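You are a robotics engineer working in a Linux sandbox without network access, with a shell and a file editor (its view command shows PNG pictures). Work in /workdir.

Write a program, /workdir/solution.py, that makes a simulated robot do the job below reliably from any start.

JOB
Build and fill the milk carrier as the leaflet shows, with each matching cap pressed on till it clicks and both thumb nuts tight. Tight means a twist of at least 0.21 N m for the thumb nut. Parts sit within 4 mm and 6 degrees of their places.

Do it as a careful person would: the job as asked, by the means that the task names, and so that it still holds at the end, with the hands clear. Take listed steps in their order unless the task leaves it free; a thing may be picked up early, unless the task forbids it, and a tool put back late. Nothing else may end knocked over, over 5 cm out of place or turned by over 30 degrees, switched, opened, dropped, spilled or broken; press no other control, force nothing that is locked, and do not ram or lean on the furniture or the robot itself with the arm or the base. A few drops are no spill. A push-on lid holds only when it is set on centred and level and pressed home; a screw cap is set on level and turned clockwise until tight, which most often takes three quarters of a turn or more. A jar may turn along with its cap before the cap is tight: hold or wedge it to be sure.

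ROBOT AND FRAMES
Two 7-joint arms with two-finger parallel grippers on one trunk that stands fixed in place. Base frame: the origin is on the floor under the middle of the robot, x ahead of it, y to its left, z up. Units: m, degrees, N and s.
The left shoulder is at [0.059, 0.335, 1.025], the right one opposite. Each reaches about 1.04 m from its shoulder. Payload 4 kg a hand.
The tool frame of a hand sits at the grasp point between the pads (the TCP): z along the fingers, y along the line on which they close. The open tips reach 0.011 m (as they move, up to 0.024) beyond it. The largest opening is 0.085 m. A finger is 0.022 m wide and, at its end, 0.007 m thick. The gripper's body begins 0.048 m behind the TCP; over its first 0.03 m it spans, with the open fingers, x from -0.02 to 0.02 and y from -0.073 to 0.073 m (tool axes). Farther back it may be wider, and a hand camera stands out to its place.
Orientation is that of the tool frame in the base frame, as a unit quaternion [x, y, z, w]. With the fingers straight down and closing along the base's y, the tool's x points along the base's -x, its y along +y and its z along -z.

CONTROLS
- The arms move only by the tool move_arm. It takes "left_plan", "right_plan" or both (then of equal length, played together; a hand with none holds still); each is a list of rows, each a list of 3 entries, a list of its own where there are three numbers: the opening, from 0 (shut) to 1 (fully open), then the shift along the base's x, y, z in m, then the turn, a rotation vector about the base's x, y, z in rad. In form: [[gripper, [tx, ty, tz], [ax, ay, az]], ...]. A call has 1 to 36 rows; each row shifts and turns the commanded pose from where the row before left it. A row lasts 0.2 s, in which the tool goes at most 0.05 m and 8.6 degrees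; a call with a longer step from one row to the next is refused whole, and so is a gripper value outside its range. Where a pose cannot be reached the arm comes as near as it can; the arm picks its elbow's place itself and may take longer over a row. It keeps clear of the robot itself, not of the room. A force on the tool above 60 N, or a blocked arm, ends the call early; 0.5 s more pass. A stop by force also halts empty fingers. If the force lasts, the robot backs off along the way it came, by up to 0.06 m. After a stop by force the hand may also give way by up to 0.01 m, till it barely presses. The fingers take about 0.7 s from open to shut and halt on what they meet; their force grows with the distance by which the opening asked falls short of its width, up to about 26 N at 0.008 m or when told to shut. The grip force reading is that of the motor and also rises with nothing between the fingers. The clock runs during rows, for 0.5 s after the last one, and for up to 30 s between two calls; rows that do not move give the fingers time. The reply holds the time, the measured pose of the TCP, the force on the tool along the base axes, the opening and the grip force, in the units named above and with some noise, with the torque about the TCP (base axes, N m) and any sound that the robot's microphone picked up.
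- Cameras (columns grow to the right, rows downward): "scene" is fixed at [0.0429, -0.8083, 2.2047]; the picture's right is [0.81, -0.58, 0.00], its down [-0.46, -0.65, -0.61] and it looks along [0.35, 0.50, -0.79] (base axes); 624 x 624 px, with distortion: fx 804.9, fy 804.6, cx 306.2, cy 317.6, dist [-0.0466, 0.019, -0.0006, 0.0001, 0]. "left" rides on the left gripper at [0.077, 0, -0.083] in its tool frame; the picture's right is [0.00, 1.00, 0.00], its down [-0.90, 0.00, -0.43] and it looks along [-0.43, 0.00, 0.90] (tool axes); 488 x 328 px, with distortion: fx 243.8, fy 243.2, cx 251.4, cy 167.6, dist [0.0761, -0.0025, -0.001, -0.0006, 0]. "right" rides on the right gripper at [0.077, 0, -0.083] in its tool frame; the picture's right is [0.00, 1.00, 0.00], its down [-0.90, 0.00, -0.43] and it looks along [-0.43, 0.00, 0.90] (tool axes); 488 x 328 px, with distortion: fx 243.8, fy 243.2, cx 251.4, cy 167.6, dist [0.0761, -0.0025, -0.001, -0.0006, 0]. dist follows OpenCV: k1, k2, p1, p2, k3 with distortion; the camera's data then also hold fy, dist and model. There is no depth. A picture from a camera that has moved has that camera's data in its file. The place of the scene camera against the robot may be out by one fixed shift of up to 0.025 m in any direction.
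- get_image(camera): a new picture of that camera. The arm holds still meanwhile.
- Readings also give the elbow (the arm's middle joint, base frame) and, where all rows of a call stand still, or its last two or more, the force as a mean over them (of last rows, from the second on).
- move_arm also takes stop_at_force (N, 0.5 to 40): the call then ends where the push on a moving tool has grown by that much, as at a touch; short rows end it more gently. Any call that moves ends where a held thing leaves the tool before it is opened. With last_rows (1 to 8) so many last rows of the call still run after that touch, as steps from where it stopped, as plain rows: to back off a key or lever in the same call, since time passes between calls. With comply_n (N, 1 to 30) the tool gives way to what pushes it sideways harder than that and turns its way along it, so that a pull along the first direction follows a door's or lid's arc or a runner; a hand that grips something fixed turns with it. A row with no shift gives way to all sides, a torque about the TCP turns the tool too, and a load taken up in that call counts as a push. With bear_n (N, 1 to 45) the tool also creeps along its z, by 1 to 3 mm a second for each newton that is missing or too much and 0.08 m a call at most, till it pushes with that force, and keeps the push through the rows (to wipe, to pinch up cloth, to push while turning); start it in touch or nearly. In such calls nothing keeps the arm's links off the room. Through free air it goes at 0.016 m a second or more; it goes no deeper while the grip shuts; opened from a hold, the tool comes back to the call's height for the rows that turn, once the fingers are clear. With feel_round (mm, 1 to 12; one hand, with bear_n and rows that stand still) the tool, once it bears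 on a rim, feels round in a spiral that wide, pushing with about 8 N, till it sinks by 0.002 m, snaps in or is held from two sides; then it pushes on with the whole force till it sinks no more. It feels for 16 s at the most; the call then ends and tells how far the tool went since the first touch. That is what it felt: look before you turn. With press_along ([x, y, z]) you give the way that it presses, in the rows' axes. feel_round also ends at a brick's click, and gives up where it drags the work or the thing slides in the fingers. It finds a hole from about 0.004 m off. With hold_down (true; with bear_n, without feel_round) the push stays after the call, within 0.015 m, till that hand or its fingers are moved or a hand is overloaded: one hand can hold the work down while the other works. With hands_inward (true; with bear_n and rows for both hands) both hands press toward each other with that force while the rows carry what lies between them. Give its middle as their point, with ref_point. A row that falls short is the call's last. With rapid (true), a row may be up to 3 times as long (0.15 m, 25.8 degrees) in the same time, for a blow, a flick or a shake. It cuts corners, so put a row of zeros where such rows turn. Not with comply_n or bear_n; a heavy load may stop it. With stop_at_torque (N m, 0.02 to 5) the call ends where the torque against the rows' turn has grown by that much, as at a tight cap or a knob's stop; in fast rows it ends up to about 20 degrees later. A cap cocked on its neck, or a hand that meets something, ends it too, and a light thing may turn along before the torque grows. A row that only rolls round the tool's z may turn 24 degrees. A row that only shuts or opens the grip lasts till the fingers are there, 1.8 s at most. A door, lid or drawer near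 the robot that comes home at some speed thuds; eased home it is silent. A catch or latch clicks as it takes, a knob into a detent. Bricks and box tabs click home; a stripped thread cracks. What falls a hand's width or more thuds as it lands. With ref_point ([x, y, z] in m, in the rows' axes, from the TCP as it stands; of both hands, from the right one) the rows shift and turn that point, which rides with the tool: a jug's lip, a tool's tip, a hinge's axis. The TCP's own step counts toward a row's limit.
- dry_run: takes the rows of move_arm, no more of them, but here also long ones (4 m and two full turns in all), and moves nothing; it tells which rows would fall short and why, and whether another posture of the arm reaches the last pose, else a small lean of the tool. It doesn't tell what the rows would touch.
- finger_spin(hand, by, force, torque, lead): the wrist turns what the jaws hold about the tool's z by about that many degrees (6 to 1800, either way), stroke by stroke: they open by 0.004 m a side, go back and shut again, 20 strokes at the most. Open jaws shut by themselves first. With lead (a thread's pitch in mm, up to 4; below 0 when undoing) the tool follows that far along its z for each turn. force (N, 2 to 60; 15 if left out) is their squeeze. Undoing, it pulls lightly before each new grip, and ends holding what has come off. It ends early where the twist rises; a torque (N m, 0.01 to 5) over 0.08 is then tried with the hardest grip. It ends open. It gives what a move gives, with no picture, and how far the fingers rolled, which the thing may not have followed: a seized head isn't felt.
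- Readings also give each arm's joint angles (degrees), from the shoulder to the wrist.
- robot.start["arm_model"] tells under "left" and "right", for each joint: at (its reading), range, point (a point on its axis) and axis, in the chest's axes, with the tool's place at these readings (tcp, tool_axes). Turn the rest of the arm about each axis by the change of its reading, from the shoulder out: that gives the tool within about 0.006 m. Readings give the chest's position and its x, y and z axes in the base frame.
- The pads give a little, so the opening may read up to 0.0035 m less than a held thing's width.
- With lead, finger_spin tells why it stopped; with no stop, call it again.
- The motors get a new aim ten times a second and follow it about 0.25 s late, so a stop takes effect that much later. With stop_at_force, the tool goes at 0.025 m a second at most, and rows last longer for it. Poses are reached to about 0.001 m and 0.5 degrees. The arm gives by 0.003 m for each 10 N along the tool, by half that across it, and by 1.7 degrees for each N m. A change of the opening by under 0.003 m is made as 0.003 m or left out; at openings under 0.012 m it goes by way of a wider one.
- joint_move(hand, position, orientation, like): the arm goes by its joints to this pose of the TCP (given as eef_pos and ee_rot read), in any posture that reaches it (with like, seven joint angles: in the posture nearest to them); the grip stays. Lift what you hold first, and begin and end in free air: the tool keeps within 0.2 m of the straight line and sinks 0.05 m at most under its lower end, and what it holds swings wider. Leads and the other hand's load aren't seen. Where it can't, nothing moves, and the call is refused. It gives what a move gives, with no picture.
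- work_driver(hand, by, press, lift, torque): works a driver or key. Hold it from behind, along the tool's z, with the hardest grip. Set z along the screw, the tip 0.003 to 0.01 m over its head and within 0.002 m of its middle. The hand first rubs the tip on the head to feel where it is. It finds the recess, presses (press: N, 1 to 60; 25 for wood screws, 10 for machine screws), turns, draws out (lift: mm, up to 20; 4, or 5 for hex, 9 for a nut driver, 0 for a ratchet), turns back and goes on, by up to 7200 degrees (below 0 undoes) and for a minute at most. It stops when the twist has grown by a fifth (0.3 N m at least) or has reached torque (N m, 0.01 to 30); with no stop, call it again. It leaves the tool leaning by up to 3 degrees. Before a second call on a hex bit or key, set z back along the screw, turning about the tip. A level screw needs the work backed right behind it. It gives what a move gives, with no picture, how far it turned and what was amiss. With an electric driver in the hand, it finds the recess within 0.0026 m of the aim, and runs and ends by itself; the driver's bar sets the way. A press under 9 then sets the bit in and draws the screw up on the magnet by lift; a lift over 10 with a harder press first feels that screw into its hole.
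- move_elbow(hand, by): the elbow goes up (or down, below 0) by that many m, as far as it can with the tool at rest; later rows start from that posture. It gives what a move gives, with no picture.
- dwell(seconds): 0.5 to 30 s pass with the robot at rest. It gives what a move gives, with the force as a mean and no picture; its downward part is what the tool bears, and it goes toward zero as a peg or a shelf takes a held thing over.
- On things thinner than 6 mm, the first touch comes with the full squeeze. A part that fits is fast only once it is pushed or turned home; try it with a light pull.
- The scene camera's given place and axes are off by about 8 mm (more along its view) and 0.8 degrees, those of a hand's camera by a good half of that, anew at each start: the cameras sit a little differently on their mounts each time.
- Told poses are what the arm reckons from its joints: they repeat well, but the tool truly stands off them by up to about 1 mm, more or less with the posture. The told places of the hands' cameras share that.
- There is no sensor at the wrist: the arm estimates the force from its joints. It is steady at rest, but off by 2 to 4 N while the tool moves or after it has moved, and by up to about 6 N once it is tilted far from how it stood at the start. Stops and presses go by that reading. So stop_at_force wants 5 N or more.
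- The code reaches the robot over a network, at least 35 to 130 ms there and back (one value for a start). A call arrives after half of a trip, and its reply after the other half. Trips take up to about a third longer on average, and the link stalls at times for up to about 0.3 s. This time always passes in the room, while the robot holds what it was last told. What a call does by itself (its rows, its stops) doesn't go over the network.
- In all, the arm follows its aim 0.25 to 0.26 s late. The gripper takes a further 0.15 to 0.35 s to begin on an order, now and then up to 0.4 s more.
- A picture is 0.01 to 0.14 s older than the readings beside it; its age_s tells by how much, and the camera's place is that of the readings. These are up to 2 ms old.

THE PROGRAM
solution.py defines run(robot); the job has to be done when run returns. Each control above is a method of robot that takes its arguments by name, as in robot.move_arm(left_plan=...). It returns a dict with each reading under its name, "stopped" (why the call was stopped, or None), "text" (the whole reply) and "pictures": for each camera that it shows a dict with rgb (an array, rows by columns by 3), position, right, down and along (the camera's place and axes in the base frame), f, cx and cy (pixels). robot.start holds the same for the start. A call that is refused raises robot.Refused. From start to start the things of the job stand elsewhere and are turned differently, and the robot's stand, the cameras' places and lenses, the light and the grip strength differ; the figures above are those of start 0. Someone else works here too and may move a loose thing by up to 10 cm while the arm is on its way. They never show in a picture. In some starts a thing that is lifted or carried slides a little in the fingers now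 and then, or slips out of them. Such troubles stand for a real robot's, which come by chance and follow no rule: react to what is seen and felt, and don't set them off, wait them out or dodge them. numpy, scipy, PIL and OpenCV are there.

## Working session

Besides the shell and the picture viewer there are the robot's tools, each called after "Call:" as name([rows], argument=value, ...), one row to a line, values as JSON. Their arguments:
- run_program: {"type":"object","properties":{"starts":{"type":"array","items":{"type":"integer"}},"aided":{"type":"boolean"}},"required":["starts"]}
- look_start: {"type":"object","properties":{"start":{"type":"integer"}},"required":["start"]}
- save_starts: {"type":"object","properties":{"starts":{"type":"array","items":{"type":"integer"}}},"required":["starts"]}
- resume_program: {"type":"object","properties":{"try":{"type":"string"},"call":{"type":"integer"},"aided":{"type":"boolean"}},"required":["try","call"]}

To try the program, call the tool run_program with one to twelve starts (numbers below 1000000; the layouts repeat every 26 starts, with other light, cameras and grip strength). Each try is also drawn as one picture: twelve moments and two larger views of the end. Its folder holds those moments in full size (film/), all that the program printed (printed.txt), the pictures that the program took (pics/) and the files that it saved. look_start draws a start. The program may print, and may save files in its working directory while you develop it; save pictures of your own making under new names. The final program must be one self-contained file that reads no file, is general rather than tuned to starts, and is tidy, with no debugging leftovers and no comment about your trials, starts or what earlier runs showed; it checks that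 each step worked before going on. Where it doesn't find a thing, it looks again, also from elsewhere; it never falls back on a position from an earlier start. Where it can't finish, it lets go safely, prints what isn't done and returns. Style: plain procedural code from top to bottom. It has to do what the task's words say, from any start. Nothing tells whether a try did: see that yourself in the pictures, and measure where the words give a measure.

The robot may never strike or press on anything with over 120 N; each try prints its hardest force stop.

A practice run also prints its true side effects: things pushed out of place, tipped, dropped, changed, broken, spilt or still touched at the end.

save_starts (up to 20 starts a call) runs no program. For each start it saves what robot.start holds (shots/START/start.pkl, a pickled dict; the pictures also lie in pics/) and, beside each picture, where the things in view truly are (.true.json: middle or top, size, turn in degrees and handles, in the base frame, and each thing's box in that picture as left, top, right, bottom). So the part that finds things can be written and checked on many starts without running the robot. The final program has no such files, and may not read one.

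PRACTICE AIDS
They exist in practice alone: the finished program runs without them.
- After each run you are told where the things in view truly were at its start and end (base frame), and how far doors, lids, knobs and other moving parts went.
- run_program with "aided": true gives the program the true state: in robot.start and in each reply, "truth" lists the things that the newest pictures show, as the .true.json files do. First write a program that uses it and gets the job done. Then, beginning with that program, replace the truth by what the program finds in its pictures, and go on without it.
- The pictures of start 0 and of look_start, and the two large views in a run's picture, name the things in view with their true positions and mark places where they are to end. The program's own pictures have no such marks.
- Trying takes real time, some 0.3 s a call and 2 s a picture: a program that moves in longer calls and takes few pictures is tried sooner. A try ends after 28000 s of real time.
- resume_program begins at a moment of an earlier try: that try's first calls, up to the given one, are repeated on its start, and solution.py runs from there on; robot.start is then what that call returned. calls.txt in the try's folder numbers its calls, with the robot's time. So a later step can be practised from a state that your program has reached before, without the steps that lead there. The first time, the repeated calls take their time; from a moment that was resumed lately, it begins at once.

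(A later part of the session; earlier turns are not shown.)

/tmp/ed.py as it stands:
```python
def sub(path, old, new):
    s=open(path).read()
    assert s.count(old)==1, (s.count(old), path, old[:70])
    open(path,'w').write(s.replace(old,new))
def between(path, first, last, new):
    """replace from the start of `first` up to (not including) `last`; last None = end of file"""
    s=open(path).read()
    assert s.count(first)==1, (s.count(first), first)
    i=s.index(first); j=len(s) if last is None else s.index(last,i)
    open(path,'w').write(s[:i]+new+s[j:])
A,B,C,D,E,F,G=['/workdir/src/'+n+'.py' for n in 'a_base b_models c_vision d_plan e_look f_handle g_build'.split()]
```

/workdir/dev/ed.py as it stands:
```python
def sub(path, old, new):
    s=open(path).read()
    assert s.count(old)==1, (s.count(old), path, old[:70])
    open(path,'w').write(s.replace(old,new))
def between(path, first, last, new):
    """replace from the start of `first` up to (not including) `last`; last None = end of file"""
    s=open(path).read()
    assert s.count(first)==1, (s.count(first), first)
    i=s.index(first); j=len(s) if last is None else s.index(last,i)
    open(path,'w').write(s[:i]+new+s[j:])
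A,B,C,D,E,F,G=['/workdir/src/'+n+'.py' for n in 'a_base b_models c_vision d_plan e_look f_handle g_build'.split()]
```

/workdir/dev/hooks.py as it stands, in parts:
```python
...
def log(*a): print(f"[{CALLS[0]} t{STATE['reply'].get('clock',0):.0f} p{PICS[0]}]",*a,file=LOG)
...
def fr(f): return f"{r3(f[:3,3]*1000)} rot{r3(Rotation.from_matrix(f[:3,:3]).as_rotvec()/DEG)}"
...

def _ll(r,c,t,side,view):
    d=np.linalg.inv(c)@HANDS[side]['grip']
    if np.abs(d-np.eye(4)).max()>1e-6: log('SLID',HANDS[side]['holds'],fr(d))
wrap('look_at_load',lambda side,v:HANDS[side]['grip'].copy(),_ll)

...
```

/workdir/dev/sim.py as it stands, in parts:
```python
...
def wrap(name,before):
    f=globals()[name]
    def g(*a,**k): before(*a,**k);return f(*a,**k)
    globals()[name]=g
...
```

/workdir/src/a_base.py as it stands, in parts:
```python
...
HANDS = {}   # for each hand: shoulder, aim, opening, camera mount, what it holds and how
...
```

```bash
cd /workdir && cat src/g_build.py; cat dev/inject.py dev/sim.py dev/make.py
```

```text
# ---------------------------------------------------------------- building

TAPS = [(0, 0), (0, 0.8), (0, -0.8), (1.3, 0), (-1.3, 0), (0, 1.6), (0, -1.6), (1.3, 0.8), (-1.3, -0.8), (1.3, -0.8), (-1.3, 0.8),
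        (2.6, 0), (-2.6, 0), (0, 2.4), (0, -2.4)]
TIGHT = 0.3


def held_at(side):
    return THINGS[HANDS[side]["holds"]]["at"]


def steer(side, where):
    """Bring the held part to this frame, going by the arm's readings."""
    for _ in range(4):
        now = held_at(side)
        shift, turn = where[:3, 3] - now[:3, 3], apart(now, where)[1]
        if np.linalg.norm(shift * [1, 1, 0.3]) < 0.00045 and turn < 0.45 * DEG:
            return
        aim, step = HANDS[side]["aim"], where @ np.linalg.inv(now) if turn > 0.3 * DEG else frame(*shift)
        share = 1.0 if np.linalg.norm(shift) > 0.002 else 0.6
        if move(side, aim + share * (aim_at(side, step @ frame_of(aim)) - aim), step=0.004, turn=3 * DEG, stop_at_force=8):
            return


def line_up(side, base, where):
    """Hold the part at this frame on the base, going by what the camera sees of both. Returns whether the carrier is where it was."""
    views = [snap(side)]
    look_at_load(side, views[0])
    if not locate("floor", views):
        search_edges("floor", views, 0.12, 35 * DEG)
        return False
    if base != "floor":
        locate(base, views, (0.002,))
    steer(side, THINGS[base]["at"] @ where)
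    return True


def height_over(side, seat):
    return held_at(side)[2, 3] - seat[2, 3]


def lower(side, seat, height, force=8):
    """Lower the held part to this height over its seat. Returns the height that it came to."""
    move(side, HANDS[side]["aim"] - UP * (height_over(side, seat) - height), step=0.004, rest=1, stop_at_force=force)
    check_held(side)
    return height_over(side, seat)


def tap_in(side, seat, goal, slack):
    """Lower the held part to a height over its seat, and feel for the way by light taps where it catches."""
    caught, tap = lower(side, seat, goal - 0.001), 0
    while caught > goal + slack:
        if tap == len(TAPS):
            return False
        move(side, HANDS[side]["aim"] + 0.003 * UP, step=0.003)
        steer(side, seat @ frame(*np.array(TAPS[tap]) / 1000, caught + 0.002))
        height = lower(side, seat, goal - 0.001, 8 if tap else 14)
        caught, tap = (height, 0) if height < caught - 0.0025 else (caught, tap + 1)
    return True


def push_home(side, seat):
    """Push the held part down into its seat. It may have slid down in the fingers, so it is in once it has passed the last place where it can catch."""
    if not tap_in(side, seat, 0.0, {"end board": 0.006, "nut": 0.008, "bar": 0.012}.get(THINGS[HANDS[side]["holds"]]["kind"], 0.024)):
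        return False
    lower(side, seat, -0.012, 10)
    return True


def press_on(side, seat):
    """Set the held cap on its bottle and press it. Returns whether it clicked."""
    clicks = STATE["clicks"]
    lower(side, seat, -0.004)
    if STATE["clicks"] == clicks:
        lower(side, seat, -0.02, 35)
    return STATE["clicks"] > clicks


def spin(side, name, degrees, torque):
    """Turn the nut between the fingers. Returns whether the twist rose to the torque."""
    HANDS[side].update(holds=None, opening=0.042)
    reply = take_reply(STATE["robot"].finger_spin(hand=side, by=degrees, force=15, torque=torque, lead=1.0))
    HANDS[side]["aim"] = read_pose(side)
    height = (np.linalg.inv(THINGS["floor"]["at"]) @ THINGS[name]["at"])[2, 3]
    THINGS[name]["at"] = frame(z=-min(reply["fingers rolled"] / 360000, height - 0.176)) @ THINGS[name]["at"]
    return "torque asked" in str(reply["stopped"])


def tighten(name):
    """Run a started nut down and make it tight."""
    where = THINGS[name]["at"]
    chosen = plan("nut", where, [[where]], boxes_but(name, "floor"), (0,))
    if not chosen:
        raise Trouble("a thumb nut is out of reach")
    side = chosen["side"]
    HANDS[side]["hold"] = chosen["hold"]
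    travel(side, pose_of(side, backed(where @ chosen["grip"], HOVER)), 0.042)
    if not locate("floor", [snap(side)]):
        raise Trouble("the carrier is not where it was")
    move(side, aim_at(side, THINGS[name]["at"] @ chosen["grip"] @ frame(z=-0.002)), step=0.005, rest=1, stop_at_force=8)
    tight = any(spin(side, name, 1080, TIGHT) for _ in range(3))
    let_go(side)
    if not tight:
        raise Trouble("a thumb nut did not come tight")


def sound(side):
    """Touch the carrier's floor with the held end board, to learn how it hangs in the fingers."""
    floor = THINGS["floor"]["at"]
    lower(side, floor, 0.0)
    look_at_load(side, snap(side), floor[2, 3])
    move(side, HANDS[side]["aim"] + 0.014 * UP, step=0.005)


def insert(side, base, way):
    """Lead the held part along its way on the base and make it fast. Returns whether it got there."""
    of_kind = THINGS[HANDS[side]["holds"]]["kind"]
    travel(side, holding_at(side, THINGS[base]["at"] @ way[0]))
    if not line_up(side, base, way[0]):
        return False
    if of_kind == "end board":
        sound(side)
    for where in way[1:-1]:
        move(side, holding_at(side, THINGS[base]["at"] @ where), step=0.004, turn=4 * DEG, stop_at_force=8)
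        check_held(side)
        if not line_up(side, base, where):
            return False
    if of_kind == "short divider":
        if not (tap_in(side, THINGS[base]["at"] @ way[-1], 0.046, 0.008) and line_up(side, base, way[-1] @ frame(z=0.045))):
            return False
    return (press_on if of_kind == "cap" else push_home)(side, THINGS[base]["at"] @ way[-1])


def withdraw(side, base, way):
    """Lift the held part back along its way."""
    for where in THINGS[base]["at"] @ way[-2::-1]:
        if where[2, 3] > held_at(side)[2, 3]:
            move(side, HANDS[side]["aim"] + UP * (where - held_at(side))[2, 3], step=0.004, stop_at_force=25)
            move(side, holding_at(side, where), step=0.004, turn=4 * DEG, stop_at_force=8)
    check_held(side)


def is_at(name, where):
    """Whether a thing is at this frame, as nearly as the leaflet asks."""
    step = np.linalg.inv(where) @ THINGS[name]["at"]
    symmetry = model_of(name)["symmetry"]
    turn = max(np.arccos(min(step[2, 2], 1)), abs(wrapped(yaw_of(step), symmetry)) if symmetry else 0)
    return max(np.linalg.norm(step[:2, 3]), abs(step[2, 3])) < 0.004 and turn < 5.5 * DEG


def bring(name, side, base, way):
    """Put the held part in its place, let it go and look at it. Returns whether it went in; if not, it is put back."""
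    of_kind = THINGS[name]["kind"]
    for _ in range(2):
        if insert(side, base, way):
            THINGS[name].update(on="floor", at=THINGS[base]["at"] @ way[-1])
            if of_kind == "nut":
                spin(side, name, 900, 0.08)
            let_go(side)
            views = [snap(side)]
            locate("floor", views)
            if not (locate(name, views, (0.003,)) and is_at(name, THINGS[base]["at"] @ way[-1])):
                look_for(name, middle_of(name), 0.12)
            return True
        withdraw(side, base, way)
    STATE["misses"] += 1
    put_back(side)
    if not locate("floor", watch(THINGS["floor"]["at"][:3, 3], 0.36)):
        find_again("floor")
    return False


def seat_part(of_kind, seat, paint=None, base="floor"):
    """Bring a part of this kind, and of this colour, to its seat on the base."""
    for _ in range(12):
        names = [name for name, thing in THINGS.items() if thing["kind"] == of_kind and thing["on"] != "floor" and thing.get("paint") == paint]
        where, went_in = THINGS[base]["at"], False
        options = [(plan_seating(of_kind, THINGS[name]["at"], [seat], where, boxes_but(name)), name) for name in list(filter(is_astray, names)) or names]
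        chosen, name = max(options, key=lambda option: option[0]["merit"] if option[0] else -np.inf)
        try:
            if chosen and not would_swing(name):
                went_in = take(name, chosen) and bring(name, chosen["side"], base, np.linalg.inv(where) @ chosen["way"])
            elif of_kind != "bar" or is_astray(name) or ways_to_take(name, boxes_but(name)) or not draw_in(name, boxes_but(name)):
                set_aside(name, THINGS["floor"]["at"], seats=[np.linalg.inv(THINGS["floor"]["at"]) @ where @ seat])
        except Dropped as dropped:
            recover(*dropped.args)
            went_in = of_kind not in ("cap", "nut")
        if went_in:
            THINGS[name]["on"] = "floor" if is_at(name, THINGS[base]["at"] @ seat) else None
        if THINGS[name]["on"] == "floor":
            return
    raise Trouble(f"the {of_kind} could not be seated")


def steps():
    """The leaflet's steps after the floor, in their order."""
    for of_kind in ("end board", "long divider", "side board", "short divider", "block"):
        for seat in SEATS[of_kind]:
            yield of_kind, seat
    for x, y, paint in BOTTLE_SEATS:
        yield "bottle", frame(x, y), paint
    for name in named("bottle"):
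        yield "cap", frame(z=0.128), THINGS[name]["paint"], name
    for of_kind in ("bar", "nut"):
        for seat in SEATS[of_kind]:
            yield of_kind, seat


def build():
    """Do the steps that are left. Both nuts are started before either is tightened, so that the bar stays level."""
    for step in itertools.islice(steps(), len(members("floor")) - 1, None):
        seat_part(*step)
    first, second = sorted(named("nut"), key=lambda name: apart(tool("left"), THINGS[name]["at"])[0])
    for name in (first, second, first):
        tighten(name)


def clear_hands():
    """Put back what a hand still holds, and draw both hands back."""
    for side in sorted(SIDES, key=lambda side: not HANDS[side]["holds"]):
        try:
            if HANDS[side]["holds"]:
                put_back(side)
            park(side)
        except Dropped as dropped:
            recover(*dropped.args)
            park(side)


def give_up(reason):
    """Lower what is still held until it rests, let it go and tell what is left to do."""
    for side, hand in HANDS.items():
        if hand["holds"]:
            ease_off(side)
        if hand["aim"][2] < 1.05:
            move(side, within_reach(side, hand["aim"] + UP * (1.05 - hand["aim"][2])), step=0.005, stop_at_force=8)
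    seated = [THINGS[name]["kind"] for name in members("floor")[1:]]
    left = [f"{len(seats) - seated.count(of_kind)} x {of_kind}" for of_kind, seats in SEATS.items() if seated.count(of_kind) < len(seats)]
    print(f"Not finished: {reason}. Not in place: {', '.join(left) or 'nothing'}. The thumb nuts are not known to be tight.")


def run(robot):
    begin(robot)
    reason, done = None, False
    for _ in range(4):
        try:
            if "survey" in STATE:
                clear_hands()
                complete(STATE["survey"])
            else:
                survey()
            if not done:
                make_room()
                build()
                done = True
            return clear_hands()
        except Exception as trouble:
            reason = trouble
    if not done:
        give_up(reason)
# deliberate releases during carries, to practise the recovery
INJ={'due':False}
def release_on(side,path,rows):
    hand=HANDS[side];rows=min(rows,len(path)-1);full=np.vstack([hand['aim'],path[:rows+3]]);plan_=rows_for(side,full)
    w=max(hand['hold'].width+0.005,0.0125)
    for r in plan_[rows-1:]: r[0]=w/WIDEST
    take_reply(STATE['robot'].move_arm(**{side+'_plan':plan_}));hand['aim']=read_pose(side);name=hand['holds']
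    THINGS[name]['at']=frame_of(full[min(rows+1,len(full)-1)])@hand['grip'];hand['holds']=None;hand['opening']=w
    raise Dropped(name,side)
_follow=follow
def follow(side,path):
    if INJ['due'] and HANDS[side]['holds']:
        INJ['due']=False;release_on(side,path,int(INJDICE.integers(3,13)))
    return _follow(side,path)
INJDICE=np.random.default_rng(0)
def seed_from(robot):
    global INJDICE
    INJDICE=np.random.default_rng(int(abs(robot.start['pictures']['scene']['position'][0])*1e6))
# kinematic simulator: python3 dev/sim.py first last [seed]
import sys
ARGS=sys.argv[1:];__name__='sim'
exec(open('/workdir/dev/b1.py').read())
import traceback,os
NOTES=[];COUNT={};REAL={k:globals()[k] for k in ('tool','reading','read_pose')}
def tool(side): return frame_of(HANDS[side]['aim'])
def reading(side,name): return np.array(HANDS[side]['opening']) if name=='opening' else np.zeros(7)
def read_pose(side): return HANDS[side]['aim'].copy()
def play(paths,**o):
    for side,path in paths.items():
        hand=HANDS[side];n0=len(NOTES);fine=np.vstack([path[0],between(path,0.01,4*DEG)])
        r=reach(side,fine).min()
        if r<-0.008 and len(paths)==1 and COUNT.get('live'): NOTES.append(f"reach{r*1000:.0f}:{COUNT.get('now')}")
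        if len(paths)==1 and COUNT.get('live'):
            o=HANDS[other(side)];g=room(fine,hand_boxes(hand['hold'].width if hand['holds'] else hand['opening']),frame_of(o['aim'])@hand_boxes(o['hold'].width if o['holds'] else o['opening'])).min()
            if g<0.001 and hand['opening']>0: NOTES.append(f'hands{g*1000:.0f}')
        if COUNT.get('live') and hand['opening']>0 or hand['holds']:
            g=room(fine,hand_boxes(hand['hold'].width if hand['holds'] else hand['opening']),boxes_but(hand['holds'],COUNT.get('now'),'floor')).min()
            if g<-0.0015: NOTES.append(f"hit{g*1000:.0f}:{COUNT.get('now')}")
        if os.environ.get('V') and len(NOTES)>n0: print(NOTES[-1],side,[f.name for f in traceback.extract_stack()][-7:-1],path[0].round(2),path[-1].round(2),limits(side,fine).min(1).round(2),[n for n in THINGS if n!=hand['holds'] and room(fine,outline_of(side),boxes_of([n])).min()<0])
        hand['aim']=path[-1]
        if hand['holds']: THINGS[hand['holds']]['at']=tool(side)@hand['grip']
    COUNT['rows']=COUNT.get('rows',0)+max(map(len,paths.values()))
def snap(c): return {}
def locate(*a): return True
def refresh(v): return False
def look_at_load(*a): pass
def find_fallen(n): NOTES.append('FF')
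def is_held(s): return True
def elbow_room(s): return 1
def mind_elbow(s): pass
def press_on(side,seat): lower(side,seat,0);return True
def push_home(side,seat): lower(side,seat,0);return True
def spin(side,name,*a): HANDS[side].update(holds=None,opening=0.042);THINGS[name]['at']=frame(z=-0.002)@THINGS[name]['at'];return True
def wrap(name,before):
    f=globals()[name]
    def g(*a,**k): before(*a,**k);return f(*a,**k)
    globals()[name]=g
def _take(n,c):
    COUNT['now']=n
    if c['merit']<0.004: NOTES.append(f"low{c['merit']*1000:.0f}:{n}")
    if c['hold'].turns==(90,): NOTES.append('across')
wrap('take',_take)
wrap('set_aside',lambda n,*a,**k:NOTES.append('A'+str(k.get('depth',''))+':'+n.replace(' ','')))
wrap('shift_floor',lambda *a:NOTES.append('F'))
wrap('tighten',lambda n:COUNT.update(now=n))
_cs=choose_slide
def choose_slide(*a):
    COUNT['now']='bar 1';r=_cs(*a)
    if r: NOTES.append('rake' if r[-1] else 'PUSH')
    return r
_lr=low_route;ROUTES=[]
def low_route(side,goal):
    t=time.process_time();r=_lr(side,goal);COUNT['lrt']=max(COUNT.get('lrt',0),time.process_time()-t)
    if r is None: NOTES.append('HIGH:'+HANDS[side]['holds'].replace(' ',''))
    else:
        g=HANDS[side]['grip'];p=evenly(r,0.016);ROUTES.append((HANDS[side]['holds'],frames_of(p)@g,lowest(p,g@model_of(HANDS[side]['holds'])['boxes'])-TABLE,{n:dict(t) for n,t in THINGS.items()}))
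    return r
def scatter(seed):
    rng=np.random.default_rng(seed);T=THINGS['table']['at']
    for n in rng.permutation(loose_things())[:int(ARGS[3]) if len(ARGS)>3 else 2]:
        old=THINGS[n]['at']
        for _ in range(100):
            d=rng.uniform(0.04,0.1)*np.exp(2j*np.pi*rng.random())
            THINGS[n]['at']=frame(d.real,d.imag)@old@frame(yaw=rng.uniform(-.4,.4))
            b=np.linalg.inv(T)@boxes_of([n])[0]
            if gaps(boxes_of([n])[None],np.concatenate([boxes_but(n,'table'),boxes_of(['table'])[:1]]))[0]>0.015 and b[0,3]-abs(b[0,:3]).sum()>0.02 and b[0,3]<0.42 and min(np.linalg.norm((THINGS[n]['at'][:3,3]-HANDS[s]['shoulder'])[:2]) for s in SIDES)<max(0.8,min(np.linalg.norm((old[:3,3]-HANDS[s]['shoulder'])[:2]) for s in SIDES)): break
        else: THINGS[n]['at']=old
def start(i,seed=None):
    fake={k:globals()[k] for k in REAL};globals().update(REAL);d,V=load(i);globals().update(fake);NOTES.clear();COUNT.clear()
    m=THINGS['floor']['at'][:3,3];T=THINGS['table']['at']
    STATE.update(ceiling=CRUISE,survey=[v for v in V if v['tag']=='survey'],wall=T,sides=[s for s in SIDES if np.linalg.norm(m-HANDS[s]['shoulder'])<0.92] or by_distance(m)[:1])
    choose_parking(T)
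    for s in SIDES: HANDS[s].update(aim=parking(s),opening=0.0)
    for t in THINGS.values(): t.setdefault('on',None);t.setdefault('doubts',0)
    STATE['misses']=0
    for n in named('cap'):
        if not THINGS[n].get('paint'): THINGS[n]['paint']='red' if [THINGS[m].get('paint') for m in named('cap')].count('red')<2 else 'green'
    if seed is not None: scatter(seed*100+i)
    COUNT['live']=True
if ARGS and ARGS[0]!='-':
  for i in ([int(a) for a in ARGS[0].split(',')] if ',' in ARGS[0] else range(int(ARGS[0]),26,int(ARGS[1]))):
    t=time.process_time();start(i,int(ARGS[2]) if len(ARGS)>2 else None);res='ok'
    for attempt in range(2):
        try:
            if attempt: clear_hands()
            make_room();NOTES.append('|');build();clear_hands();break
        except Trouble as e:
            res='TROUBLE';NOTES.append(f'<{e} @{COUNT.get("now")} {[f.name for f in traceback.extract_tb(sys.exc_info()[2])][-4:]}>')
            pickle.dump((THINGS,{s:dict(h,hold=None) for s,h in HANDS.items()}),open(f'/tmp/simfail{i}.pkl','wb'))
    print(i,res,f"{time.process_time()-t:.0f}s lr{COUNT.get('lrt',0):.1f}",' '.join(dict.fromkeys(NOTES)),flush=True)
import sys,glob,re
parts=[open(f).read().strip('\n') for f in sorted(glob.glob('/workdir/src/*.py'))]
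text='\n\n\n'.join(parts)+'\n'
if len(sys.argv)>1:
    text+='\n\n'+open('/workdir/dev/hooks.py').read()+'\n'+open('/workdir/dev/wrapper.py').read()
    for extra in sys.argv[2:]: text+='\n'+open(extra).read()
open('/workdir/solution.py','w').write(text)
print(len(text.splitlines()),'lines')
```

```bash
cd /workdir && python3 - <<'E'
exec(open('/workdir/dev/ed.py').read())
sub('/workdir/dev/hooks.py',"def _ll(r,c,t,side,view):","def _ll(r,c,t,side,view,ground=None):")
sub('/workdir/dev/hooks.py',"wrap('look_at_load',lambda side,v:HANDS[side]['grip'].copy(),_ll)","wrap('look_at_load',lambda side,*a:HANDS[side]['grip'].copy(),_ll)")
sub('/workdir/dev/hooks.py',"log('SLID',HANDS[side]['holds'],fr(d))","log('SLID',HANDS[side]['holds'],fr(d),'grounded' if ground else '')")
E
cat dev/sim2.sh; export OMP_NUM_THREADS=1; (timeout 500 python3 dev/sim.py 15,3,8 > /tmp/s1.txt 2>&1 & timeout 500 python3 dev/sim3.py 3,5, > /tmp/s2.txt 2>&1; wait); cat /tmp/s1.txt /tmp/s2.txt; cat dev/sim3.py
```

```text
#!/bin/bash
cd /workdir; export OMP_NUM_THREADS=1
python3 dev/sim.py 0 2 $@ > /tmp/s0.txt 2>&1 &
python3 dev/sim.py 1 2 $@ > /tmp/s1.txt 2>&1
wait
cat /tmp/s0.txt /tmp/s1.txt | sort -n | cut -c1-420 | tail -40
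15 ok 39s lr2.1 A:bottle2 | HIGH:longdivider
3 ok 42s lr1.6 A:block2 A:cap1 A:nut2 F rake | HIGH:sideboard1 HIGH:bottle3
8 ok 45s lr2.2 | HIGH:sideboard2 HIGH:bottle2 A:nut2
3 L 21 short divider 1 [90.0, 0.0] rack ok 28s A:shortdivider1 A1:shortdivider2 low-5:short divider 1 HOrz10 HOlz8
5 L 9 bottle 4 [90.0, 0.0] None ok 12s A:bottle4 HIGH:bottle4
# odd poses in the kinematic sim: python3 dev/sim3.py first step count [kinds]
import sys;A3=sys.argv[1:];sys.argv=['x','-'];exec(open('/workdir/dev/sim.py').read())
import copy
ORDER=['end board','long divider','side board','short divider','block','bottle','cap','bar','nut']
def fast_forward(kind,rng):
    g=working_place();set_frame('floor',g)
    for n in loose_things():
        if gaps(boxes_of([n])[None],finished(g))[0]<0.005: THINGS[n]['at']=free_spots(n,finished(g))[0]
    for step in steps():
        k,seat=step[:2];paint=step[2] if len(step)>2 else None;base=step[3] if len(step)>3 else 'floor'
        names=[n for n in named(k) if THINGS[n]['on']!='floor' and THINGS[n].get('paint')==paint]
        if k==kind and (rng.random()<0.5 or sum(THINGS[n]['on']!='floor' for n in named(k))==1): return names[0],step
        THINGS[names[0]].update(at=THINGS[base]['at']@seat,on='floor')
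def drop(name,rng):
    k=THINGS[name]['kind'];a=THINGS[name]['at'][:2,3];b=THINGS['floor']['at'][:2,3];T=np.linalg.inv(THINGS['table']['at'])
    tilts={'cap':[(180,0)],'nut':[(180,0),(180,0),(38,0)],'block':[(90,0),(90,0),(0,90)],'bottle':[(90,0)],'bar':[(90,0)]}.get(k,[(90,0),(-90,0)])
    tilt=np.array(tilts[rng.integers(len(tilts))])*DEG;yaw0=yaw_of(THINGS[name]['at'])
    for j in range(3000):
        p=a+(b-a)*rng.random()+rng.normal(size=2)*(0.03+j*0.00003);yaw=yaw0+rng.normal()*0.5 if k not in LOOSE or k=='bar' else rng.uniform(0,6.28)
        F=frame(*p,0,yaw,tilt)@np.linalg.inv(heart_of(name))
        for h,sup in ((TABLE,None),(TABLE+0.016,'floor'),(TABLE+0.018,'rack')):
            F[2,3]+=h-lowest_of(F@model_of(name)['boxes'])
            if sup and clear_of(np.array([[*p,h-0.005]]),boxes_of([sup])[:1])[0]>-0.004: continue
            if gaps((frame(z=0.001)@F@model_of(name)['boxes'])[None],boxes_but(name))[0]>0.0005 and placed(T,[*p,0])[0]>0.04:
                THINGS[name].update(at=F,on=None,doubts=1);return f"{r3(tilt/DEG,0)} {sup}"
r3=lambda x,n=1:np.round(np.asarray(x,float),n).tolist()
wrap('hand_over',lambda n,t:NOTES.append(f"HO{t['side'][0]}z{(t['meeting'][2,3]-TABLE)*100:.0f}"))
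for j in ([int(a) for a in A3[0].split(',') if a] if ',' in A3[0] else range(int(A3[0]),int(A3[2]),int(A3[1]))):
    rng=np.random.default_rng(j);kind=ORDER[j%9];i=(j*7+j//9)%26;start(i);name,step=fast_forward(kind,rng);how=drop(name,rng);NOTES.clear();t=time.process_time();res='ok'
    try: seat_part(*step)
    except Trouble as e:
        res=f'TROUBLE {e} {[f.name for f in traceback.extract_tb(sys.exc_info()[2])][-3:]}';pickle.dump((THINGS,name),open(f'/tmp/simfail{j}.pkl','wb'))
    print(j,'L',i,name,how,res,f"{time.process_time()-t:.0f}s",' '.join(dict.fromkeys(NOTES)),flush=True)
```

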